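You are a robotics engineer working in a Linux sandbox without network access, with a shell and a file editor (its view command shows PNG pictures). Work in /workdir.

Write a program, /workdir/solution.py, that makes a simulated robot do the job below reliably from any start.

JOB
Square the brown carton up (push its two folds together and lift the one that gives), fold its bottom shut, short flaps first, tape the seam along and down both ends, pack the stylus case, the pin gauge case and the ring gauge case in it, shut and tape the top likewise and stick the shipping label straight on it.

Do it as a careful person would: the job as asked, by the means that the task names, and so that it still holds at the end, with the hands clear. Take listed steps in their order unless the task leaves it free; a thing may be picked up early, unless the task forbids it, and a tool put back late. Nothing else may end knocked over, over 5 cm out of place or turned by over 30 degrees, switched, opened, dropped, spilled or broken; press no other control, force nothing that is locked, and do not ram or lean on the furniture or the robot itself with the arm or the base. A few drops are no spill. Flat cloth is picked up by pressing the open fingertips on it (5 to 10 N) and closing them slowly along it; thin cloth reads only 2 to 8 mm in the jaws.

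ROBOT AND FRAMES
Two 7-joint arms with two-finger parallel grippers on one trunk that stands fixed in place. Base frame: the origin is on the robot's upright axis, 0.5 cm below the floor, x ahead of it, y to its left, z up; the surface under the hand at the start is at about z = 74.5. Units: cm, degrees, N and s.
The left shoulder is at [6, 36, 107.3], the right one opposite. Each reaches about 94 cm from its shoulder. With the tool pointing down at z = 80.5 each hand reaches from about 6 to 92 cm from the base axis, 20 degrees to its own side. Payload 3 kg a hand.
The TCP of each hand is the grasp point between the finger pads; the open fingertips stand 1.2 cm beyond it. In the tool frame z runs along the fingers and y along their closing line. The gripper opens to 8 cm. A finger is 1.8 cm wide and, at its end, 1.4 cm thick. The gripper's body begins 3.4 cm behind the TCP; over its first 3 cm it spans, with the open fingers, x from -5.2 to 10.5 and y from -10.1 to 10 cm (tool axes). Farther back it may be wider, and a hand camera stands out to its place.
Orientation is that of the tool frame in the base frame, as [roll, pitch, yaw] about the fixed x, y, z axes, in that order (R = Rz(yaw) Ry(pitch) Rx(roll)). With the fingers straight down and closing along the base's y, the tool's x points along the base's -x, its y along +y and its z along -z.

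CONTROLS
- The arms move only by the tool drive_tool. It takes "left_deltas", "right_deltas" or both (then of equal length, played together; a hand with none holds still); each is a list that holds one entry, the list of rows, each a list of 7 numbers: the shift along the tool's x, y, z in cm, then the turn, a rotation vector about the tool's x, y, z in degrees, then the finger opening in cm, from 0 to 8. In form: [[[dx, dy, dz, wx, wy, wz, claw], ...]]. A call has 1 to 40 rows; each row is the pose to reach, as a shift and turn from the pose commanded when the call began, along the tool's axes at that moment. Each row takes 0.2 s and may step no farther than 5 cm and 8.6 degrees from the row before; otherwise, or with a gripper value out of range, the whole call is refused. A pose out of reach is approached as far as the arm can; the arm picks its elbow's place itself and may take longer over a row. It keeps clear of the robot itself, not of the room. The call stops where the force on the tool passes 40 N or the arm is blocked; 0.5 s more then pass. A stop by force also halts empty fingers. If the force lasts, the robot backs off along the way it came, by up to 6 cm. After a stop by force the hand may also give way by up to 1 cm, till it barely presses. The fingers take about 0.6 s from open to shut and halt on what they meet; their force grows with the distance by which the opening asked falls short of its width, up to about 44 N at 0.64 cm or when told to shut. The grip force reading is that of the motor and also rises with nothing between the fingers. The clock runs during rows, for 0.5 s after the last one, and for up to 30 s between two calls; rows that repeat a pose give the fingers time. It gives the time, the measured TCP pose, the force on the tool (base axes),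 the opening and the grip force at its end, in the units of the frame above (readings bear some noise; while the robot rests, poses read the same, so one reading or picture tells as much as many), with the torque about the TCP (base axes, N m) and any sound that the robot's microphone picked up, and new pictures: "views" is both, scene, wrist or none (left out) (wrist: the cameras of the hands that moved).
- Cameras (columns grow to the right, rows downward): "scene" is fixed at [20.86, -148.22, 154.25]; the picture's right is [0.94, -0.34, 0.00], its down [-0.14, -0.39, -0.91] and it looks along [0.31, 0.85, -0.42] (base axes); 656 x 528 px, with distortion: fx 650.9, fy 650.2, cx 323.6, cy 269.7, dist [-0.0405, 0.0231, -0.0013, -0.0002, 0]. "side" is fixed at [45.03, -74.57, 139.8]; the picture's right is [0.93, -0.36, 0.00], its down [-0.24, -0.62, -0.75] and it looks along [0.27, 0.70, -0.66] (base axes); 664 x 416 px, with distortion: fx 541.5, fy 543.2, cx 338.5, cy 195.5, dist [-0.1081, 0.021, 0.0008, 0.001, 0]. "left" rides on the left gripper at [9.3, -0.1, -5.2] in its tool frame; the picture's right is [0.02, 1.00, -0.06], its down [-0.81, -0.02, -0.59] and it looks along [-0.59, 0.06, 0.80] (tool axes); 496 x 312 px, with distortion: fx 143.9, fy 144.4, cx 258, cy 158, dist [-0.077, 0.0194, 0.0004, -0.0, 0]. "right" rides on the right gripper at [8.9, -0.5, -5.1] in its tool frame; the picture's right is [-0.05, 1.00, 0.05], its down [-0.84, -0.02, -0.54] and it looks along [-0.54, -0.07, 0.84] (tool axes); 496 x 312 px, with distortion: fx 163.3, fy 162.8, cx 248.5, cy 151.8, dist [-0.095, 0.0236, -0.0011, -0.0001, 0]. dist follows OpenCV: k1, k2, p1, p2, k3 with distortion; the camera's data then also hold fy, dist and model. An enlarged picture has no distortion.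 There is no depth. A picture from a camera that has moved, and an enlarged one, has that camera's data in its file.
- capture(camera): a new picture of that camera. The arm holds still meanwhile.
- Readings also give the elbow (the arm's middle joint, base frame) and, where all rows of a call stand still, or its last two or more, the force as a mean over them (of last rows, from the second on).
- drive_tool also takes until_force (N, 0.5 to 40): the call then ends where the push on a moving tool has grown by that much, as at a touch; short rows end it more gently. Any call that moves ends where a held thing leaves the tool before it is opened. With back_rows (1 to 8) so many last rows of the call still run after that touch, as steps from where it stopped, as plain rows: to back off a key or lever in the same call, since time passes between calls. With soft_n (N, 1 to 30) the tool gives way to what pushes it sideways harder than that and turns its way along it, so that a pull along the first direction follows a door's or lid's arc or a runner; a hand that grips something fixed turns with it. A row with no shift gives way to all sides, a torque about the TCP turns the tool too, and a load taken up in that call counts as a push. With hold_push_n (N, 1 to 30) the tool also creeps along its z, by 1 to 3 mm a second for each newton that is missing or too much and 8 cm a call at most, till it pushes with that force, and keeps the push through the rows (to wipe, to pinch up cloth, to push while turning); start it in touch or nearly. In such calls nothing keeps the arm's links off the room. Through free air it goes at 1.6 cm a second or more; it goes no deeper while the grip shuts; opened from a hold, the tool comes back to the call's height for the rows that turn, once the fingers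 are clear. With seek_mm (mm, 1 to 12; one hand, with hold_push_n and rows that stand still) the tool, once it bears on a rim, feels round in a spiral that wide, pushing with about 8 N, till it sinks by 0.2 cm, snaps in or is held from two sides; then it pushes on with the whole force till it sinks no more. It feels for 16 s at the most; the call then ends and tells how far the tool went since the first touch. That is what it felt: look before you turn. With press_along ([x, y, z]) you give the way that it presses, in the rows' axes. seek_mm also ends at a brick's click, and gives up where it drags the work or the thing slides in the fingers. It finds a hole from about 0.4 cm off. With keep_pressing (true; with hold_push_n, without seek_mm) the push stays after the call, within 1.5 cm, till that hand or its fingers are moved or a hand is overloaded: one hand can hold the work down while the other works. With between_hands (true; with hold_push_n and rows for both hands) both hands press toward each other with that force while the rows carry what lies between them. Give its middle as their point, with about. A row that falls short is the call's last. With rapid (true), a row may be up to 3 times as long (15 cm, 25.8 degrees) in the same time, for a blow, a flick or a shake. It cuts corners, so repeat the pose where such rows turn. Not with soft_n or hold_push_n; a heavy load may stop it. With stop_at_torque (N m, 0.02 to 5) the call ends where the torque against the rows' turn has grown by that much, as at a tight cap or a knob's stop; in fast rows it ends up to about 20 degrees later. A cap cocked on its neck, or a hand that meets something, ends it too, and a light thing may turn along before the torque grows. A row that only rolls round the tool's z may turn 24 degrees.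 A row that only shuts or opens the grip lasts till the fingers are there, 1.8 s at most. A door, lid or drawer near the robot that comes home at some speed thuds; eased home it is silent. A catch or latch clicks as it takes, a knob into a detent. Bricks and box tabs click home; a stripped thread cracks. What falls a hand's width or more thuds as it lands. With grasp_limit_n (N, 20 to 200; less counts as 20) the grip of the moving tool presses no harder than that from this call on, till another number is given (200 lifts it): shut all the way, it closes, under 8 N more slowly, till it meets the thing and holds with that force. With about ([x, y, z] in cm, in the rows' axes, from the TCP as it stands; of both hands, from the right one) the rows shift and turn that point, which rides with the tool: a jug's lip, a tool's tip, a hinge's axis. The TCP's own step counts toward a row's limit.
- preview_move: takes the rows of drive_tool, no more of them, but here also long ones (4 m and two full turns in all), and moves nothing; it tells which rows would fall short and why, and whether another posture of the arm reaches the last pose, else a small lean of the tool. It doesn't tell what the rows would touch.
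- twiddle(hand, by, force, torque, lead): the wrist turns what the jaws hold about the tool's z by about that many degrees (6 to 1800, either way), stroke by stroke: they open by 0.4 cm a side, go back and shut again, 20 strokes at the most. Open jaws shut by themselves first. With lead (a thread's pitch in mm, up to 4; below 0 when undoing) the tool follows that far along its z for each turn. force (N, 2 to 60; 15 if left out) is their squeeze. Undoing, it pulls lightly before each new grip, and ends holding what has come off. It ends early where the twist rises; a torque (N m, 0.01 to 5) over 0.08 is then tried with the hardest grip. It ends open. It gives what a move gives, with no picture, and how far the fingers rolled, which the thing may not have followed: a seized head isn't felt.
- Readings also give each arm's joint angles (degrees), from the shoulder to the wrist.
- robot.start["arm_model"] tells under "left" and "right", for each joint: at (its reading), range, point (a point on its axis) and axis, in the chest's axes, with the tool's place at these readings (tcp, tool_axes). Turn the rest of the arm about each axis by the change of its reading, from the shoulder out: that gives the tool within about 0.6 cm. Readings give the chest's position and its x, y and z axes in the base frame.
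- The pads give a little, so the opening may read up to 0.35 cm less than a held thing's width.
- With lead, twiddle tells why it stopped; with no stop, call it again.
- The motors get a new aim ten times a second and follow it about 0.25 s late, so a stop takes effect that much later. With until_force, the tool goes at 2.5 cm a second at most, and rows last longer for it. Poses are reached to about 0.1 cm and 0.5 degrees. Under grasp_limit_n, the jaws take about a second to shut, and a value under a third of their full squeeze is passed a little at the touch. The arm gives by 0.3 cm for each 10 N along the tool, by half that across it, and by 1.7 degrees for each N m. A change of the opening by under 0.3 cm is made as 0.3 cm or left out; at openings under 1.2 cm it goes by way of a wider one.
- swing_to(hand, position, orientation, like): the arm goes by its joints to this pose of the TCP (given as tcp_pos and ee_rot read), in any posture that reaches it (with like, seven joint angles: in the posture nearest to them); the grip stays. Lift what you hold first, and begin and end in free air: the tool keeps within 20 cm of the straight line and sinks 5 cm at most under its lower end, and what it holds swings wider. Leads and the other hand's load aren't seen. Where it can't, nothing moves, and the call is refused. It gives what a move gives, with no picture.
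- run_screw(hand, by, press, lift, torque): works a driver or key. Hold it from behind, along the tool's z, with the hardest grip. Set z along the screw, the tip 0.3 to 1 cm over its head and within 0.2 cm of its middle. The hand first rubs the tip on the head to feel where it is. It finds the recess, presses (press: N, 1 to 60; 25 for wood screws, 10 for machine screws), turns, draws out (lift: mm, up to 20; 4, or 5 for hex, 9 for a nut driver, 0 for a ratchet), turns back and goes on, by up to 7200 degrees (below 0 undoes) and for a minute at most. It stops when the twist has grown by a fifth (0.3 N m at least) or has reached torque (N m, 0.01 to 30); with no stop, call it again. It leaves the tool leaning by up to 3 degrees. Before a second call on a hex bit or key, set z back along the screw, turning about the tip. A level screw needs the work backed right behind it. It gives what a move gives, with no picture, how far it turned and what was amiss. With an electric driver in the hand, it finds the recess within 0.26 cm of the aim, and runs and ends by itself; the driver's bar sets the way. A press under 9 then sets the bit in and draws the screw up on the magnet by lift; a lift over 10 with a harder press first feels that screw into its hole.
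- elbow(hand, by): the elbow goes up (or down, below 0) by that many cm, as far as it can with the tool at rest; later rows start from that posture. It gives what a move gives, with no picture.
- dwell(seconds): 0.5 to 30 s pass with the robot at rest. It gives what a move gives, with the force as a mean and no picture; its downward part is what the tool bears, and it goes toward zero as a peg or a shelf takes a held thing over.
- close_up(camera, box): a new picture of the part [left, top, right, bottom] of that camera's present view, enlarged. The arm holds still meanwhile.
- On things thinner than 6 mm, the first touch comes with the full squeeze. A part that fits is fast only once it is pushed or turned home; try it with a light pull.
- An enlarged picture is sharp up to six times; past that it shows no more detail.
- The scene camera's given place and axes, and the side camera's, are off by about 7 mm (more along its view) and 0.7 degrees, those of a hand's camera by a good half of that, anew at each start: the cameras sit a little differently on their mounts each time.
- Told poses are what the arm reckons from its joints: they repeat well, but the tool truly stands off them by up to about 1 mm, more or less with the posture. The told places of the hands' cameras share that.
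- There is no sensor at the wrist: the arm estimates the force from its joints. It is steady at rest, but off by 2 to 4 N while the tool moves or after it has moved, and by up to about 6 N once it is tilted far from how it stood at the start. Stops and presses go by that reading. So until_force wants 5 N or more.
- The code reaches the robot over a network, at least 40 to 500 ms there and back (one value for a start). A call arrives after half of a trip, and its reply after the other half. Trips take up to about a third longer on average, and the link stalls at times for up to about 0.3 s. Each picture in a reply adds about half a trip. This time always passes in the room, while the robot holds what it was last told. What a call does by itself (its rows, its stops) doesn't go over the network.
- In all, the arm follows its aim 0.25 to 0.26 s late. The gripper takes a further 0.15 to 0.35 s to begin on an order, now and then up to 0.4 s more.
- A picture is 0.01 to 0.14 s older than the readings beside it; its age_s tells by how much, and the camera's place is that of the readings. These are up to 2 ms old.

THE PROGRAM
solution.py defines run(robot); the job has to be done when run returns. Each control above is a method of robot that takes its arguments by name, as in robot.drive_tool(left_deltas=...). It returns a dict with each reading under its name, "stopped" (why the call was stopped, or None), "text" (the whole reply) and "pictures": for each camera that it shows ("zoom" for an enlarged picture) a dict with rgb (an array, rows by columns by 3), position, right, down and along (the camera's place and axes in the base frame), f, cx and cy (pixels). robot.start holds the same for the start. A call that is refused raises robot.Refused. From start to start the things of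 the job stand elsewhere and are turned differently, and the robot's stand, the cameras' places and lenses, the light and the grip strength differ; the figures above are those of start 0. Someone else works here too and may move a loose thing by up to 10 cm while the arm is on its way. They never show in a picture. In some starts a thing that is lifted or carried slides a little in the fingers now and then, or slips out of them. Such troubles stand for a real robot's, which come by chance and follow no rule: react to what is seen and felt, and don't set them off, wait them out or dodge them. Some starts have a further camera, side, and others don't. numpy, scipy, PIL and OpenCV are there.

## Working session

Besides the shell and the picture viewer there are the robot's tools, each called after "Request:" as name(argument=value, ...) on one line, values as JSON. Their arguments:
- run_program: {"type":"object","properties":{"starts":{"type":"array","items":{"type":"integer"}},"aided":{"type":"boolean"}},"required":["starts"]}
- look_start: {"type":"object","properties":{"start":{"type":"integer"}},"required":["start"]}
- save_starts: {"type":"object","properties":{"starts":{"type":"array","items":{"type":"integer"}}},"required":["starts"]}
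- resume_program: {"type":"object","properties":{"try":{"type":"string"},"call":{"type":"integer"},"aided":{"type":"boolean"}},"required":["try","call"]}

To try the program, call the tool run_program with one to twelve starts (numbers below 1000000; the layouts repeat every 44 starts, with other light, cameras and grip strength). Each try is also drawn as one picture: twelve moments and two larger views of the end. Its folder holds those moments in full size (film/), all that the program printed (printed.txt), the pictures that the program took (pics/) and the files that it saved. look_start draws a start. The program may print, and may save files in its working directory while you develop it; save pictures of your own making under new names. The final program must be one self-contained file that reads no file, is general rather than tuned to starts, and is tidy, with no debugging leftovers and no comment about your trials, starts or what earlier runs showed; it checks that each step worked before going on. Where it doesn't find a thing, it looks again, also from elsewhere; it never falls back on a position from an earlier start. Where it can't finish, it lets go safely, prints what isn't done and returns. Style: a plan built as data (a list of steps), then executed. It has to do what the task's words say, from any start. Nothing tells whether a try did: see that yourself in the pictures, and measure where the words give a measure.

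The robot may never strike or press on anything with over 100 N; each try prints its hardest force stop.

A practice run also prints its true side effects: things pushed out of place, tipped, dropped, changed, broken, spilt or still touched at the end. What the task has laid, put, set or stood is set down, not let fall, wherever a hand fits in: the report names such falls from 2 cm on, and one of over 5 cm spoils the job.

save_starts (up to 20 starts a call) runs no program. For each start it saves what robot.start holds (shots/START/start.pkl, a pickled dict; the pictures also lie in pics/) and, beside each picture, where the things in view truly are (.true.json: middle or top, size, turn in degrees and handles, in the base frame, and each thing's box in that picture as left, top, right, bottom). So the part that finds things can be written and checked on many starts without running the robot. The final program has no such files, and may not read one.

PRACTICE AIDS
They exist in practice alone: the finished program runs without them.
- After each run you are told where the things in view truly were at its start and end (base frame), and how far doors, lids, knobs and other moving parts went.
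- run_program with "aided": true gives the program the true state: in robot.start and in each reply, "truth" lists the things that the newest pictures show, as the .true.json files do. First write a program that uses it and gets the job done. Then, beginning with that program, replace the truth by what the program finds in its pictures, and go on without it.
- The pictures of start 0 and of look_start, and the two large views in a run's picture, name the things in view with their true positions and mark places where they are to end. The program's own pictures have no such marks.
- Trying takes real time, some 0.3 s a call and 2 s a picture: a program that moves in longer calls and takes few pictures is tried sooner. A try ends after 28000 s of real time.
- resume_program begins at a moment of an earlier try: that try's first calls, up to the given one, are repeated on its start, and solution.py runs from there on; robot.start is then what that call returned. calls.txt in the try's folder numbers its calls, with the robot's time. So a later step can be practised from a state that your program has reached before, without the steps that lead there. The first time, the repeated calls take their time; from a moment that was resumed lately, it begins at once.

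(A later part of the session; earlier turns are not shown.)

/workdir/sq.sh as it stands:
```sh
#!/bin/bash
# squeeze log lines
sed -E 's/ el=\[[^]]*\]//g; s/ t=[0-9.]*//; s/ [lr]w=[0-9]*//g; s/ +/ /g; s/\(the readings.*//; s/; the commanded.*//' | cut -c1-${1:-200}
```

```bash
cd /workdir && cat src/30_vision.py src/40_find.py
```

```text
# ---------------------------------------------------------------- vision

# For each colour: how much a pixel has it, and what grows toward it at an edge.
COLOURS = {
    'card': lambda warm, green, light: (ramp(warm, .3, .5) * ramp(green, -.25, -.15), warm),
    'brown': lambda warm, green, light: (ramp(warm - 2 * green, .25, .5) * ramp(green, -.3, -.2), warm - 2.5 * green - .8 * light),
    'red': lambda warm, green, light: (ramp(green, -.1, -.22), -2.5 * green),
    'blue': lambda warm, green, light: (ramp(warm, -.2, -.4) * ramp(green, .25, .15), -1.2 * warm - .6 * light),
    'black': lambda warm, green, light: (ramp(light, -.8, -1.2) * ramp(abs(warm + .1), .6, .4), -.8 * light),
    'white': lambda warm, green, light: (ramp(light, -.9, -.5) * ramp(warm, .4, .25), .8 * light - warm),
    'bench': lambda warm, green, light: (ramp(abs(warm + .05), .25, .17) * ramp(abs(green), .1, .05) * ramp(light, -1.3, -1), None),
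    'orange or shiny': lambda warm, green, light: (ramp(glow := np.maximum(warm - green, light - np.median(light)), .4, .7), glow),
}
GAMMA = 2.2  # edges are blurred evenly only in linear light


def strongest(matches):
    return max(matches, key=lambda match: match[0])


def sample(image, pixels, outside=0.):
    flat = pixels.reshape(-1, 2).T
    values = ndimage.map_coordinates(image, flat[::-1], order=1, cval=outside)
    return values.reshape(pixels.shape[:-1])


class View:
    """A picture of a hand's camera. The eye holds that camera's colour cast and the error of its mount."""

    def __init__(self, picture, tool, opening, eye):
        self.picture, self.tool, self.eye = picture, tool, eye
        self.mount(eye['mount'])
        logs = np.log(cv2.GaussianBlur(np.float32(picture['rgb']), (0, 0), .8) + 6)
        red, green, blue = np.moveaxis(logs, 2, 0)
        self.warm, self.green, self.light = red - blue, green - (red + blue) / 2, logs.mean(2)
        self.planes = np.moveaxis(np.float32(picture['rgb']), 2, 0) ** GAMMA
        self.clear = np.ones_like(red)
        self.clear = self.without(apply(tool, part) for part in hand_parts(opening)).clear

    def mount(self, error):
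        turn = self.tool[:3, :3]
        told = np.column_stack([self.picture[k] for k in ('right', 'down', 'along')])
        self.place = self.picture['position'] + turn @ error[:3]
        self.axes = cv2.Rodrigues(turn @ np.radians(error[3:]))[0] @ told

    def without(self, bodies):
        """This view with what some convex bodies cover left out."""
        view = copy(self)
        for body in bodies:
            view.clear = view.clear * (1 - self.cover(body))
        return view

    def cover(self, body):
        """The pixels that a convex body covers."""
        corners = np.float32(np.clip(self.flat(body), -20, 20))
        hull = cv2.convexHull(corners)[:, 0]
        rim = np.concatenate(np.linspace(hull, np.roll(hull, -1, 0), 12, axis=1))
        return cv2.fillPoly(np.zeros_like(self.clear), [np.int32(self.pixels(rim).round())], 1)

    def flat(self, points):
        seen = (points - self.place) @ self.axes
        return seen[..., :2] / np.maximum(seen[..., 2:], .3)

    def pixels(self, flat):
        p = self.picture
        if p.get('dist') is not None:
            k1, k2, p1, p2 = p['dist'][:4]
            near = np.clip(flat, -3, 3)
            r2 = np.minimum((near ** 2).sum(-1, keepdims=True), 6)
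            flat = flat * (1 + r2 * (k1 + r2 * k2) + 2 * (near @ [p2, p1])[..., None]) + r2 * [p2, p1]
        return flat * [p['f'], p.get('fy', p['f'])] + [p['cx'], p['cy']]

    def read(self, image, points):
        return sample(image, self.pixels(self.flat(points)))

    def hues(self):
        warm, green = self.eye['cast']
        return self.warm - warm, self.green - green, self.light - np.percentile(self.light[::4, ::4], 97)

    def tint(self, name):
        return COLOURS[name](*self.hues())[0]

    def contrast(self, name):
        return COLOURS[name](*self.hues())[1]

    def balance(self, points):
        """Take the commonest pale colour at these points of the bench for grey."""
        seen = points[self.read(self.clear, points) > .9]
        hues = np.column_stack([self.read(self.warm, seen), self.read(self.green, seen)])
        cast = np.median(hues[(abs(hues) < [.55, .2]).all(1)], 0)
        for _ in range(4):
            cast = np.median(hues[(abs(hues - cast) < [.18, .07]).all(1)], 0)
        self.eye['cast'] = cast


def slope(image):
    return np.dstack([ndimage.gaussian_filter(image, .8, order=order) for order in ((0, 1), (1, 0))])


def search(shape, start, colour, views, radius, yaws, cell=.5):
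    """Slide and turn a shape (x, y, yaw, ...) to where it covers its colour best. Gives (score, values)."""
    points = np.concatenate(shape(start))
    middle = np.array([start[0], start[1], points[:, 2].mean()])
    turned = [np.r_[start[:2], start[2] + yaw, start[3:]] for yaw in yaws]
    steps, scores = int(radius / cell), 0
    for view in views:
        def shadow(body):
            rays = body - view.place
            far = (middle[2] - view.place[2]) / np.minimum(rays[:, 2:], -4)
            return (view.place + rays * far - middle)[:, 1::-1] / cell
        shadows = [[shadow(body) for body in shape(values)] for values in turned]
        half = int(min(max(abs(s).max() for bodies in shadows for s in bodies), 50 / cell)) + 6
        span = np.arange(-half - steps, half + steps + 1) * cell
        ground = middle + span[:, None, None] * X + span[:, None] * Y
        pixels = view.pixels(view.flat(ground))
        edges = slope(sample(view.contrast(colour), pixels))
        edges /= np.hypot(np.linalg.norm(edges, axis=2, keepdims=True), .07)
        seen = np.dstack([sample(view.tint(colour), pixels) - .5, edges])
        seen = np.float32(seen * ndimage.minimum_filter(sample(view.clear, pixels), 7)[..., None])
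        maps = []
        for bodies in shadows:
            inside = np.zeros((2 * half + 1,) * 2, np.float32)
            for body in bodies:
                cv2.fillConvexPoly(inside, cv2.convexHull(np.int32((body + half) * 16)), 1, shift=4)
            around = cv2.dilate(inside, np.ones((7, 7))) - inside
            rim = slope(inside)
            pattern = np.dstack([inside / inside.sum() - around / around.sum(), rim / np.linalg.norm(rim, axis=2).sum()])
            maps.append(cv2.matchTemplate(seen, pattern, cv2.TM_CCORR) / 2)
        scores = scores + np.array(maps) / len(views)
    best, i, j = np.unravel_index(scores.argmax(), scores.shape)
    turned[best][:2] += (i - steps) * cell, (j - steps) * cell
    return scores.max(), turned[best]


def outline(bodies, view):
    """Points of the bodies' outline in a view, as (corner, next corner, share), and their outward normals."""
    corners = np.concatenate(bodies)
    flat = view.flat(corners)
    first = np.cumsum([0] + [len(body) for body in bodies])
    hulls, marks = [], []
    for k, (low, high) in enumerate(zip(first, first[1:])):
        a = low + cv2.convexHull(np.float32(flat[low:high]), returnPoints=False).ravel()
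        b = np.roll(a, -1)
        along = flat[b] - flat[a]
        length = np.linalg.norm(along, axis=1) + 1e-9
        hulls.append((a, b, length, along[:, ::-1] * [1, -1] / length[:, None]))
    pitch = min(np.ptp(flat, axis=0).max(), 2) / 40
    for k, (a, b, length, normal) in enumerate(hulls):
        ends = np.cumsum(length)
        at = np.arange(pitch / 2, ends[-1], pitch)
        edge = np.searchsorted(ends, at)
        marks.append((np.full(len(at), k), a[edge], b[edge], 1 - (ends[edge] - at) / length[edge], normal[edge]))
    owner, a, b, share, normal = map(np.concatenate, zip(*marks))
    share = share[:, None]
    beside = view.flat(corners[a] + share * (corners[b] - corners[a])) + normal * pitch * .7
    keep = np.ones(len(a), bool)
    for k, (starts, _, _, normals) in enumerate(hulls):
        for probe in (beside, beside - normal * pitch * .65):
            keep &= (owner == k) | ((probe @ normals.T) > (flat[starts] * normals).sum(1)).any(1)
    return a[keep], b[keep], share[keep], normal[keep]


def trace(bodies, view, contrast, span):
    """Look for edges within span of the bodies' outline.

    Gives a function that tells how far other corners leave the outline off those edges, and the number of
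    points that were in sight."""
    a, b, share, normal = outline(bodies, view)
    corners = np.concatenate(bodies)
    points = corners[a] + share * (corners[b] - corners[a])
    depth = np.maximum((points - view.place) @ view.axes[:, 2], 1)
    step = np.maximum(span / 10 / depth, .4 / view.picture['f'])[:, None]
    start = view.flat(points)
    pixels = view.pixels(start[:, None] + (step * np.arange(-15, 16))[..., None] * normal[:, None])
    drop = ndimage.gaussian_filter1d(-sample(contrast, pixels), 1.8, order=1)[:, 4:-4] * 4.5
    crest = (drop[:, 1:-1] >= drop[:, :-2]) & (drop[:, 1:-1] > drop[:, 2:])
    worth = crest * np.tanh(drop[:, 1:-1] / .4) * (1 - .4 * np.linspace(-1, 1, 21) ** 2)
    best = 1 + worth.argmax(1)
    change = sum(ndimage.gaussian_filter1d(sample(plane, pixels), 1.5, order=1) ** 2 for plane in view.planes)
    offset, reach = best - 11., np.maximum(1.5 / view.picture['f'] / step, 2)
    for _ in range(4):
        weight = change * np.exp(-((np.arange(-15, 16) - offset[:, None]) / reach) ** 2 / 2) + 1e-9
        offset = weight @ np.arange(-15, 16) / weight.sum(1)
    sighted = sample(view.clear, pixels).min(1) > .9
    ok = sighted & (worth.max(1) > .25)
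    edge = start + normal * step * offset[:, None]
    a, b, share, normal, depth, edge = (v[ok] for v in (a, b, share, normal, depth, edge))

    def misses(moved):
        return ((view.flat(moved[a] + share * (moved[b] - moved[a])) - edge) * normal).sum(1) * depth
    return misses, sighted.sum()


def fit(shape, start, slack, colour, views, spans=(1.6, 1, .6, .4)):
    """Fit a shape's outline to its colour's edges. Slack tells how far each value may be off.

    Gives (the share of the outline that meets an edge, values)."""
    start, slack = np.array(start, float), np.array(slack, float)
    values, free = start.copy(), np.flatnonzero(slack)
    contrasts = [view.contrast(colour) for view in views]
    for span in spans:
        bodies = shape(values)
        traces = [trace(bodies, view, contrast, span) for view, contrast in zip(views, contrasts)]

        def misses(at):
            corners = np.concatenate(shape(at))
            return np.concatenate([miss(corners) for miss, _ in traces])
        miss = misses(values)
        slopes = np.column_stack([(misses(values + .01 * np.eye(len(values))[k]) - miss) / .01 for k in free])
        change = np.zeros(len(free))
        for scale in (span, span / 2, span / 4, span / 4):
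            weight = 6 / (1 + ((miss + slopes @ change) / scale) ** 2) ** 2
            change = -np.linalg.solve(slopes.T * weight @ slopes + np.diag(slack[free] ** -2),
                                      slopes.T @ (weight * miss) + (values - start)[free] / slack[free] ** 2)
        values[free] += change
    return (abs(misses(values)) < .3).sum() / max(sum(count for _, count in traces), 40), values


# ---------------------------------------------------------------- finding things

AREA = np.stack(np.meshgrid(np.arange(10., 115), np.arange(-100., 80), [0.], indexing='ij'), -1)[:, :, 0]


def overhead(views, colour, z):
    """How much each cm of the area has a colour at a height, in the views that show it."""
    weights = [view.read(view.clear, AREA + z * Z) for view in views]
    tints = [view.read(view.tint(colour), AREA + z * Z) for view in views]
    return np.min([np.where(w > .5, t, 1) for t, w in zip(tints, weights)], 0) * (np.max(weights, 0) > .5)


def find_flat_carton(views, known=None):
    """The values of the flat carton, with its sizes unless they are known."""
    values = np.array([0, 0, 0, 74.5, 33.5, 24.5, 14.3]) if known is None else known.copy()
    card = ndimage.uniform_filter(overhead(views, 'card', values[3]), 17)
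    values[:2] = AREA[np.unravel_index(card.argmax(), card.shape)][:2]
    _, values = search(flat_carton, values, 'card', views, 9, range(-90, 90, 6), cell=1)
    slack = [3, 3, 10] + ([1.5, 3, 3, 0] if known is None else [0] * 4)
    support, values = fit(flat_carton, values, slack, 'card', views, (3.5, 2.5, 1.6, 1, .6))
    if card.max() < .7 or support < .2:
        raise Failed('the flat carton is not to be seen')
    return values


def read_slots(views, values):
    """The dark slots between the flaps tell the carton's width, and which fold is which."""
    x, y, yaw, z, length, breadth, _ = values
    along = np.arange(-6, 6, .05)
    across = np.r_[np.linspace(1, 5.5, 20) - breadth / 2, breadth / 2 - np.linspace(1, 5.5, 20)]
    points = apply(level(x, y, z + 1.27, yaw), block(along, across, (0,))).reshape(len(along), -1, 3)
    light = sum(view.read(view.light, points).mean(1) for view in views)
    rise = ndimage.gaussian_filter1d(light, 2, order=1)
    dip = np.roll(rise, 7) - np.roll(rise, -7)
    slot = along[np.where(abs(abs(along) - 2.7) < 2, dip, 0).argmin()]
    return np.array([x, y, wrap(yaw + 180 * (slot > 0)), z, length, breadth, length / 2 - abs(slot)])


def calibrate(views, values):
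    """Fit the flat carton and the mounts of both cameras to the same pictures."""
    eyes = list({id(view.eye): view.eye for view in views}.values())

    def shape(all_values):
        for eye, error in zip(eyes, all_values[7:].reshape(-1, 6)):
            eye['mount'] = error.copy()
        for view in views:
            view.mount(view.eye['mount'])
        return flat_carton(all_values[:7])
    start = np.r_[values, np.zeros(6 * len(eyes))]
    slack = [9, 9, 20, 0, 9, 9, 0] + [.8] * 6 * len(eyes)
    support, fitted = fit(shape, start, slack, 'card', views, (2, 1.4, 1, .6, .5, .4))
    shape(fitted)
    return support, fitted[:7]


def clearest(views, place):
    """Of each camera's views the one that shows most of a place's surroundings."""
    around = place + block(range(-8, 9, 2), range(-8, 9, 2), (0, 4))
    ranked = sorted(views, key=lambda view: view.read(view.clear, around).sum())
    return list({id(view.eye): view for view in ranked}.values())


def find_near(kind, values, views, radius):
    """The best match of a thing round a place, as (score, values)."""
    views, colour = clearest(views, values[[0, 1, 3]]), kind.colours[int(values[5])]
    score, values = search(kind.shape, values, colour, views, radius, range(0, symmetry_of(kind, values), 6))
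    support, values = fit(kind.shape, values, [2, 2, 15, 0, .05], colour, views, (1.2, .7, .5))
    return (score + support) / 2, values


def find_fallen(kind, values, views, radius):
    """The best match round a place for each face that a thing may rest on."""
    return [find_near(kind, np.r_[values[:5], face], views, radius) for face in range(len(kind.colours))]


def find_anywhere(kind, views, carton, fallen=False):
    """The matches of a thing on the bare bench round the carton, as (score, values)."""
    z = carton[3]
    seen = np.max([view.read(view.clear, AREA + z * Z) for view in views], 0)
    bare = ndimage.gaussian_filter(overhead(views, 'bench', z), 8) / (ndimage.gaussian_filter(seen, 8) + .05)
    near = ramp(np.linalg.norm(AREA[..., :2] - carton[:2], axis=2), 75 + 25 * fallen, 50)
    blobs = sum(ndimage.gaussian_filter(overhead([view], kind.colours[0], z + 2), 2) for view in views) * ramp(bare, 0, .4) * near
    peaks = blobs * (blobs == ndimage.maximum_filter(blobs, 9))
    size = max(np.abs(np.concatenate(kind.shape(upright_at(0, 0, 0, 0)))).max(), 4)
    matches = []
    for k in np.argsort(-peaks, None)[:int(np.clip(60 / size, 4, 10))]:
        around = kind, upright_at(*AREA.reshape(-1, 3)[k], z), views, size
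        matches += [(score * ramp(bare.flat[k], -.1, .45) * near.flat[k], values)
                    for score, values in (find_fallen(*around) if fallen else [find_near(*around)])]
    return matches


def find_edge(views, carton):
    """The bench's front edge as (normal toward the bench, offset)."""
    ground = AREA + carton[3] * Z
    seen = [ndimage.minimum_filter(view.read(view.clear, ground), 7) > .9 for view in views]
    slopes = [slope(view.read(image, ground)) * sighted[..., None]
              for view, sighted in zip(views, seen) for image in (view.light, view.warm, view.green)]
    best = -np.inf, X, 0
    for yaw in np.arange(-30, 30.1, .5):
        normal = heading(yaw)
        lines = np.int32(np.maximum(ground @ normal, 0) + .5).ravel()
        votes = sum(abs(np.bincount(lines, np.tanh(s @ normal[1::-1] / .08).ravel())) for s in slopes)
        votes = (votes - ndimage.median_filter(votes, 15))[20:int(np.clip(carton[:2] @ normal[:2] - 10, 21, 45))]
        if votes.max() > best[0]:
            best = votes.max(), normal, 20 + votes.argmax()
    return best[1:]


def find_leaflet(views, z):
    """The leaflet stands where its brown drawings agree in two views. Gives its frame and half its width."""
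    sheet = block((0,), np.arange(-75, 50, .5), np.arange(1, 25, .5)).reshape(250, 48, 3)
    drawings = []
    for view in views:
        image = cv2.GaussianBlur(view.warm - view.light / 2, (0, 0), 1.2)
        image = image - cv2.morphologyEx(image, cv2.MORPH_OPEN, np.ones((35, 35)))
        drawings.append(ramp(image, .15, .5) * ramp(view.warm - view.eye['cast'][0], .15, .3))

    def stand(yaw, distance):
        return pose(distance * heading(yaw) + z * Z, rot(Z, yaw) @ rot(Y, 22))

    def seen(plane, points):
        pixels = [view.pixels(view.flat(apply(stand(*plane), points))) for view in views]
        return [(sample(image, at), sample(view.clear, at)) for view, image, at in zip(views, drawings, pixels)]

    def agreement(plane):
        (left, left_clear), (right, right_clear) = seen(plane, sheet[::2, ::2])
        both = left_clear * right_clear
        return (2 * both * left * right).sum() / ((both * (left ** 2 + right ** 2)).sum() + 60)
    plane = max(product(range(-30, 31, 2), range(62, 112)), key=agreement)
    inked = np.max([image * clear for image, clear in seen(plane, sheet)], 0)
    shared = np.min([image * clear for image, clear in seen(plane, sheet)], 0).sum(1)
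    runs, count = ndimage.label(ndimage.binary_closing(inked.sum(1) > 2.5, np.ones(16)))
    if not count or agreement(plane) < .25:
        raise Failed('the leaflet is not to be seen')
    sideways = sheet[runs == 1 + np.bincount(runs, shared)[1:].argmax(), 0, 1]
    return stand(*plane) @ pose(sideways.mean() * Y), 21.5 + abs(np.ptp(sideways) - 36) / 2


def find_clutter(views, z):
    """The cm of the area that show more than plain bench or mat in every view of them."""
    ground = AREA + z * Z
    plain = np.zeros(AREA.shape[:2], bool)
    for view in views:
        images = [view.read(image, ground) for image in (view.light, view.warm, 2 * view.green)]
        marks = sum(abs(image - ndimage.median_filter(image, 9)) for image in images)
        plain |= (marks < .3) & (view.read(view.clear, ground) > .5)
    return ndimage.binary_closing(~plain, np.ones((5, 5)))
```

```bash
cd /workdir && awk '/== 5|== step 5|fold the short bottom/{f=1} f' runs/121_start36/log.txt | ./sq.sh 200 | head -70
```

```text
== 5 fold the short bottom flaps (call 100)
 spot 0.08 67.79 -11.46 -99.32 
#101 l:[64.8 3.6 95.2] e=0.18 F=[-2 -2 2] g=6.4 r:[ 70.7 -26.6 95.1] e=0.04 F=[ 0 1 -1] g=6.3 q=[-149 -48 129 96 94 105 45] 
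#102 r:[ 70.7 -26.6 116.6] e=0.10 F=[-1 0 -3] g=6.3 q=[-144 -33 120 90 88 109 63] 
#103 swing right [-8. 21. -0. 91. 66. 90. 66.]
#104 r:[ 70.6 -26.7 95.2] e=0.11 F=[-1 0 -2] g=6.3 
#105 l:[64.8 -0.8 95.1] e=0.13 F=[-3 -1 0] g=4.9 r:[ 70.6 -22.4 95.1] e=0.17 F=[ 1 -1 -2] g=4.8 
#106 l:[64 -4.6 91.2] e=0.61 F=[-4 -3 6] g=4.9 r:[ 71.2 -18.7 91.2] e=0.35 F=[3 2 4] g=4.8 
#108 l:[64.3 -3.7 94.2] e=0.23 F=[-2 -1 2] g=4.9 r:[ 71.1 -19.5 94.1] e=0.12 F=[ 1 2 -4] g=4.8 
#109 l:[64.9 0.3 97.1] e=0.21 F=[-1 -5 1] g=4.9 r:[ 70.4 -23.4 97.1] e=0.13 F=[ 1 3 -3] g=4.8 
#110 l:[ 49.6 16.5 114.4] e=0.18 F=[ 1 -0 -0] g=0.0 r:[ 49.7 -39.5 114.5] e=0.13 F=[ 0 1 -1] g=0.0 
 carton 0.77 67.65 -11.56 82.72 74.42 86.79 62.00 0.00 
== 6 fold the long bottom flaps (call 112)
 spot 2.37 60.00 -10.00 12.00 
#113 r:[ 61.2 -10.8 100.5] e=0.09 F=[1 1 0] g=4.0 l:[ 49.5 28 114.3] e=0.16 F=[-1 -0 1] g=0.0 
#114 r:[ 61.2 -10.8 96.7] e=0.06 F=[1 0 0] g=4.0 
#115 r:[ 61.2 -10.8 96.6] e=0.06 F=[1 1 0] g=0.3 
#116 r:[58.7 -3.7 96.7] e=0.08 F=[0 1 1] g=0.3 
#117 r:[58.7 -3.7 96.6] e=0.08 F=[ 1 -0 2] g=4.0 
#118 r:[ 58.6 -3.7 101.6] e=0.10 F=[ 0 0 -1] g=4.0 
#119 l:[ 41.9 18 114.4] e=0.12 F=[-1 -0 1] g=0.0 r:[ 41.9 -38 114.5] e=0.13 F=[-0 0 -1] g=0.0 
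 carton 0.77 60.18 -10.19 12.54 74.42 86.96 62.00 0.00 
 spot 0.10 60.18 -10.19 12.54 
#122 l:[59.2 -8.3 97.5] e=0.31 F=[-1 1 2] g=8.0 r:[ 61.6 -16.9 100.2] e=0.07 F=[-1 0 -2] g=8.0 
#123 r:[ 61.7 -17 98.5] e=0.34 F=[-1 1 5] g=8.0 
#124 l:[59.5 -8.3 91.8] e=0.42 F=[-0 1 6] g=6.3 
#125 l:[59.5 -8.3 91.6] e=0.44 F=[-0 0 6] g=6.3 
#126 r:[ 60.9 -13.3 97.7] e=0.89 F=[ 1 -11 15] g=8.0 
!! Failed('a short flap blocks the long one') ['fold_longs:1835']
#130 l:[59.5 -8.1 91.4] e=0.24 F=[-3 3 3] g=6.3 r:[ 60.9 -13 97.6] e=0.61 F=[ 2 -4 11] g=8.0 
#131 l:[59.6 -8.3 96.4] e=0.28 F=[-1 -1 0] g=6.3 r:[ 61.3 -15.6 99.8] e=0.09 F=[ 0 1 -4] g=8.0 
#132 l:[ 42 17.8 114.4] e=0.21 F=[ 1 -2 1] g=0.0 r:[ 42.1 -38.1 114.5] e=0.13 F=[ 1 2 -1] g=0.0 
 carton 0.73 60.07 -9.99 11.87 74.42 87.61 62.00 0.00 
== 6 fold the long bottom flaps (call 134)
 spot 0.08 60.07 -9.99 11.87 
#135 l:[59.2 -8.1 97.5] e=0.23 F=[0 2 1] g=8.0 r:[ 61.5 -16.8 100.3] e=0.08 F=[ 0 1 -2] g=8.0 
#136 r:[ 61.5 -16.8 98.2] e=0.06 F=[-1 1 -1] g=8.0 
#137 l:[59.5 -8.1 91.8] e=0.41 F=[-0 -1 5] g=6.3 
#138 l:[59.5 -8.1 91.6] e=0.43 F=[-1 -1 6] g=6.4 
#139 r:[ 60.9 -13.6 97.6] e=1.16 F=[ 2 -17 9] g=8.0 
!! Failed('a short flap blocks the long one') ['fold_longs:1835']
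#142 l:[59.5 -7.5 91.2] e=0.42 F=[-4 14 5] g=6.4 r:[ 60.9 -13.6 97.5] e=1.13 F=[ 2 -17 11] g=8.0 
#143 l:[59.4 -8 96.4] e=0.26 F=[0 0 0] g=6.3 r:[ 61.2 -15.4 99.8] e=0.06 F=[-1 2 -3] g=8.0 
#144 l:[ 41.9 18 114.4] e=0.14 F=[-1 -0 0] g=0.0 r:[ 42 -37.9 114.5] e=0.12 F=[-0 1 -1] g=0.0 
 carton 0.72 59.41 -9.14 12.01 74.42 88.59 62.00 0.00 
== 6 fold the long bottom flaps (call 146)
 spot 0.16 59.41 -9.14 12.01 
#147 l:[58.6 -7.3 97.4] e=0.24 F=[ 0 -1 2] g=8.0 r:[ 60.8 -15.9 100.3] e=0.07 F=[-1 1 -2] g=8.0 
#148 r:[ 60.8 -15.9 98.2] e=0.07 F=[-0 2 -2] g=8.0 
#149 l:[58.8 -7.3 91.8] e=0.44 F=[-0 1 7] g=6.3 
#150 l:[58.8 -7.3 91.6] e=0.45 F=[-0 -0 6] g=6.4 
#151 r:[ 60.3 -12.6 97.6] e=1.09 F=[ 1 -17 10] g=8.0 
!! Failed('a short flap blocks the long one') ['fold_longs:1835']
#154 l:[58.8 -6.6 91.2] e=0.43 F=[-4 14 -0] g=6.4 r:[ 60.3 -12.6 97.6] e=1.11 F=[ 0 -16 10] g=8.0 
#155 l:[58.8 -7.2 96.4] e=0.23 F=[-1 1 0] g=6.4 r:[ 60.5 -14.6 99.8] e=0.08 F=[ 0 1 -5] g=8.0 
#156 l:[ 41.3 18.8 114.4] e=0.16 F=[-1 -1 -1] g=0.0 r:[ 41.4 -37.1 114.5] e=0.10 F=[ 0 0 -1] g=0.0 
 carton 0.69 58.73 -7.50 12.22 74.42 88.65 62.00 0.00 
== 6 fold the long bottom flaps (call 158)
 spot 0.20 58.73 -7.50 12.22 
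#159 l:[57.8 -5.6 97.5] e=0.28 F=[-2 0 -1] g=8.0 r:[ 60.1 -14.3 100.2] e=0.07 F=[-1 1 -2] g=8.0 
#160 r:[ 60.2 -14.2 98.2] e=0.05 F=[ 1 2 -1] g=8.0 
#161 l:[58.1 -5.7 91.9] e=0.47 F=[ 1 -1 5] g=6.4 
#162 l:[58.1 -5.6 91.6] e=0.45 F=[-0 -3 5] g=6.4 
#163 r:[ 59.6 -11 97.5] e=1.12 F=[ 2 -18 9] g=8.0 
!! Failed('a short flap blocks the long one') ['fold_longs:1835']
#166 l:[58.1 -5.1 91.2] e=0.37 F=[-6 15 1] g=6.4 r:[ 59.6 -11 97.5] e=1.11 F=[ 2 -18 9] g=8.0 
#167 l:[58.1 -5.6 96.4] e=0.25 F=[0 0 2] g=6.4 r:[ 59.9 -12.9 99.8] e=0.02 F=[-1 2 -4] g=8.0 
#168 l:[ 40.5 20.4 114.4] e=0.20 F=[-2 -0 1] g=0.0 r:[ 40.7 -35.4 114.4] e=0.07 F=[-0 0 -1] g=0.0 
 carton 0.73 58.09 -6.03 12.66 74.42 88.57 62.00 0.00 
== 6 fold the long bottom flaps (call 170)
```

View /workdir/runs/121_start36/film.png

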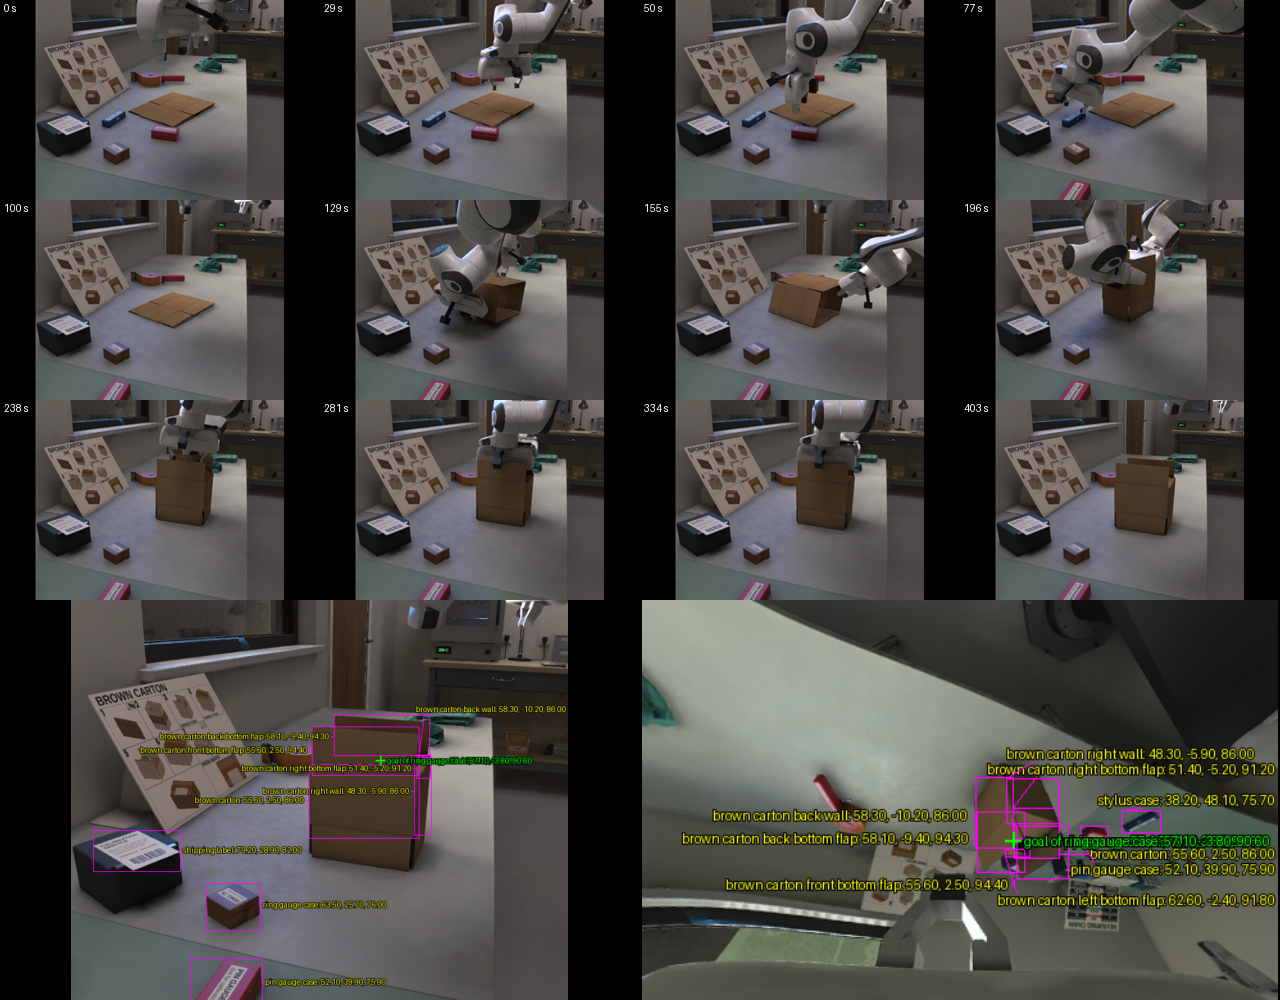

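```bash
cd /workdir && cat dev/off.py; cat dev/dbg2.py | head -80; cat dev/x_gun2.py
```

```text
import sys,glob,json,pickle,time
sys.path.insert(0,'/workdir/dev')
from PIL import Image
import u
for f in sorted(glob.glob('/workdir/src/*.py')): exec(compile(open(f).read(),f,'exec'))
np.set_printoptions(precision=2,suppress=True,linewidth=200)
def start_view(i,h):
    s=pickle.load(open(f'/workdir/shots/{i}/start.pkl','rb'))
    T=pose(s[h+'_tcp_pos'],Rotation.from_euler('xyz',s[h+'_ee_rot'],degrees=True).as_matrix())
    v=View(s['pictures'][h],T,8,{'mount':np.zeros(6)})
    v.balance(block(range(40,85),range(-70,20),(74,)))
    return v
def draw(v,bodies,im=None,col=(0,255,0),k=1):
    im=cv2.resize(np.uint8(v.picture['rgb']*(.6+.4*v.clear[...,None])),None,fx=k,fy=k,interpolation=cv2.INTER_CUBIC) if im is None else im
    if bodies:
        a,b,s,n=outline(bodies,v);c=np.concatenate(bodies)
        for p in v.pixels(v.flat(c[a]+s*(c[b]-c[a]))):
            if abs(p).max()<5000: cv2.circle(im,tuple(int(x) for x in (p+.5)*k),1,col,-1)
    return im
def crop(v,im,P,k,size=160):
    p=(v.pixels(v.flat(P))+.5)*k;c=(p.min(0)+p.max(0))/2;r=np.ptp(p,axis=0).max()*.7
    s=size/2/r
    return cv2.warpAffine(im,np.array([[s,0,size/2-s*c[0]],[0,s,size/2-s*c[1]]]),(size,size))
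def sheet(ims,cols,f='/tmp/m.png'):
    h=max(i.shape[0] for i in ims);w=max(i.shape[1] for i in ims)
    out=np.zeros((h*((len(ims)-1)//cols+1),w*cols,3),np.uint8)
    for n,i in enumerate(ims):
        if i.ndim==2: i=np.dstack([i]*3)
        out[n//cols*h:n//cols*h+i.shape[0],n%cols*w:n%cols*w+i.shape[1]]=i
    Image.fromarray(out).save(f)
def rep(f):
    what,state,size,rim,prior,values,vs,truth=pickle.load(open(f,'rb')); views=[]
    for pic,tool,clear,eye in vs:
        v=View(pic,tool,0,eye); v.clear=np.float32(clear); views.append(v)
    return dict(what=what,state=state,size=size and Size(*size),rim=rim,prior=prior,values=values,views=views,truth=truth)
def state(run,k):
    d=min(glob.glob(f'/workdir/runs/{run}*'),key=len); st=pickle.load(open(f'{d}/state_{k}.pkl','rb'))[0]
    p=Packer.__new__(Packer); p.__dict__.update(st); p.size=Size(*p.size)
    b=Bench.__new__(Bench); b.__dict__=p.bench; p.bench=b
    b.things={n:np.r_[v,0][:6] for n,v in b.things.items()}; p.__dict__.setdefault('gun_home',None)
    return p
def views_of(d,numbers,opening=0):
    """Views from a run's pics by the numbers in their file names."""
    st=pickle.load(open(d+'/state_2.pkl','rb')); eyes=st[3]; out=[]
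    if d not in MOUNTS:
        MOUNTS[d]={}
        vs=pickle.load(open(sorted(glob.glob(d+'/rep_*_carton.pkl'))[0],'rb'))[6]
        for h,(p,T,_,_) in ((RIGHT,vs[0]),(LEFT,vs[-1])): MOUNTS[d][h]=inverse(pose(p['position'],np.column_stack([p[k] for k in ('right','down','along')])))@T
    for n in numbers:
        f,=glob.glob(f'{d}/pics/{n:03d}_*.png'); p=json.load(open(f[:-3]+'json')); p={k:np.array(v) if isinstance(v,list) else v for k,v in p.items()}
        p['rgb']=np.array(Image.open(f).convert('RGB')); C=pose(p['position'],np.column_stack([p[k] for k in ('right','down','along')]))
        h=f.split('_')[-1][:-4]; h=h if h in HANDS else RIGHT
        out.append(View(p,C@MOUNTS[d][h],opening,eyes[h]))
    return out
MOUNTS={}
def survey_views(d):
    import re,os
    fs=sorted(f for f in os.listdir(d+'/pics') if f.endswith('.png'))
    ns=[(int(f.split('_')[0]),f.split('_')[1][:-4]) for f in fs]; ns=sorted(n for n in ns if n[0]>0)
    groups=[[n for n,_ in ns[i:i+4]] for i in range(len(ns)-4) if [k for _,k in ns[i:i+5]]==['left','right','left','right','zoom']]
    return views_of(d,groups[1])
from PIL import Image
def report(self, what, score, values, shape, views):
    w = what.replace(' found', ''); t = DBG['truth'].get(w) or DBG['truth'].get('red ' + w) or (what == 'carton' and self.state == 'standing' and DBG['fresh'].get('brown carton inside'))
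    log(f'   {what} {score:.2f}', ' '.join(f'{v:.2f}' for v in values), *(['| true', t.get('centre', t.get('top')), t['yaw']] if t else []), angles() if what == 'carton' else '')
    if views: pickle.dump((what, self.state, self.size and tuple(self.size), self.rim, self.carton, values, [(v.picture, v.tool, v.clear > .5, {k: x for k, x in v.eye.items() if k != 'last'}) for v in views], dict(DBG['truth'])), open(f'rep_{views[-1].n:03d}_{what.split()[0]}.pkl', 'wb'))
    for v in views:
        im = v.picture['rgb'].copy(); bodies = shape(values); c = np.concatenate(bodies)
        a, b, s, n = outline(bodies, v)
        for p in v.pixels(v.flat(c[a] + s * (c[b] - c[a]))):
            if abs(p).max() < 5000: cv2.circle(im, tuple(int(round(x)) for x in p), 1, (0, 255, 0), -1)
        Image.fromarray(im).save(f"fit_{v.n:03d}_{what.split()[0]}.jpg")
Worker.report = report
def dump(packer, k):
    rig = packer.rig; state = dict(packer.__dict__); del state['rig']
    eyes = {h: {a: b for a, b in e.items() if a != 'last'} for h, e in rig.eyes.items()}
    if state['bench']: state['bench'] = state['bench'].__dict__
    state['held'] = {h: tuple(l) for h, l in state['held'].items()}
    if state['size']: state['size'] = tuple(state['size'])
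    pickle.dump((state, rig.aim, rig.claw, eyes, DBG['n']), open(f'state_{k}.pkl', 'wb'))
_init = Packer.__init__
def init(self, robot):
    _init(self, robot)
    if STATE:
        state, self.rig.aim, self.rig.claw, self.rig.eyes, DBG['n'] = pickle.loads(base64.b64decode(STATE))
        self.__dict__.update(state)
        for h in HANDS:
            if apart(self.rig.aim[h], self.rig.tool(h))[0] > 1.2: self.rig.aim[h], self.rig.claw[h] = self.rig.tool(h), round(self.rig.opening(h), 1)
        if 'homes' in state:
            six = lambda v: np.r_[v, 0][:6]
            self.gun_home = six(self.homes[GUN]) if GUN in self.homes else None; self.held = {h: (*l, six(self.homes[l[0]])) for h, l in self.held.items()}; del self.homes
            if self.bench: self.bench['things'] = {n: six(v) for n, v in self.bench['things'].items()}
        self.held = {h: Load(*l) for h, l in self.held.items()}
        if self.size: self.size = Size(*self.size)
        if self.bench: b = Bench.__new__(Bench); b.__dict__ = self.bench; self.bench = b
Packer.__init__ = init
def peek(rig, p, r, cam='scene'):
    pic = DBG.get(cam) or DBG.setdefault(cam, rig.call('capture', camera=cam)['pictures'][cam])
    d = np.asarray(p) - pic['position']; z = d @ pic['along']; c = np.array([d @ pic['right'], d @ pic['down']]) / z * pic['f'] + [pic['cx'], pic['cy']]
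    size = np.array(pic['rgb'].shape[1::-1]); half = size * min(pic['f'] * r / z / size[1], .5); c = np.clip(c, half, size - half)
    rig.call('close_up', camera=cam, box=[int(x) for x in np.r_[c - half, c + half]])
def wrapped(k, step):
    def action(packer, *a):
        if DBG.get('step') != k: dump(packer, k)
        DBG['step'] = k
        log(f"== {k} {step.what} (call {DBG['n']})")
        try: return step.action(packer, *a)
        except Exception as e:
            log('!!', repr(e)[:300] if isinstance(e, Failed) else traceback.format_exc()[-900:], [f'{f.name}:{f.lineno}' for f in traceback.extract_tb(e.__traceback__)][1:5])
            if packer.carton is not None: peek(packer.rig, packer.carton[[0, 1, 3]] + 10 * Z, 28)
            if STOP: raise KeyboardInterrupt
            raise
    return step._replace(action=action)
PLAN = [wrapped(k, s) for k, s in enumerate(PLAN)][FIRST:LAST]
_run = run
def run(robot):
    packers = []
    def keep(self, robot): init(self, robot); packers.append(self)
    Packer.__init__ = keep
    try:
        _run(robot); dump(packers[0], DBG.get('step', 98) + 1); log(f"== end (call {DBG['n']})")
    except KeyboardInterrupt: pass
    except Exception: log('!! crash', traceback.format_exc()[-600:])
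    if KEEP: pickle.dump(DBG, open('data.pkl', 'wb'))
def dropper(kind):
    done = []
    def fn(p):
        rig = p.rig
        p.take(GUN)
        if not done:
            done.append(1); frame = p.frame(15); show = placed(frame, show_gun(p.size, p.rim))
            rig.shift(RIGHT, 8 * (Z - X), 10)
            if kind == 0: rig.move({RIGHT: p.way_to(RIGHT, show)[:4]}, 14, 30); by = 3 * Y
            else: p.travel({RIGHT: show}); by = 3 * X
            if kind == 2:
                p.travel({RIGHT: placed(frame, roll_tape(gun_grasp(), *tape_course(p.size, p.rim)['off'][-1]))})
                rig.move({RIGHT: p.way_to(RIGHT, (frame_of(p.gun_home) @ gun_grasp(), 0))[:2 + int(p.carton[0] * 10) % 2]}, 14, 30); by = 2 * X - 3 * Y
            try: rig.move({RIGHT: [(shifted(rig.aim[RIGHT], by * k), 4 * (k < 3)) for k in (1, 2, 3, 3, 3)]}, 14)
            except Failed: pass
            raise Failed('dropped on purpose')
        p.set_down(RIGHT, p.gun_home)
    return fn
PLAN = PLAN[:7] + [wrapped(30 + k, Step(f'drop {kind}', dropper(kind))) for k, kind in enumerate((1, 0, 2))] + PLAN[7:]
```

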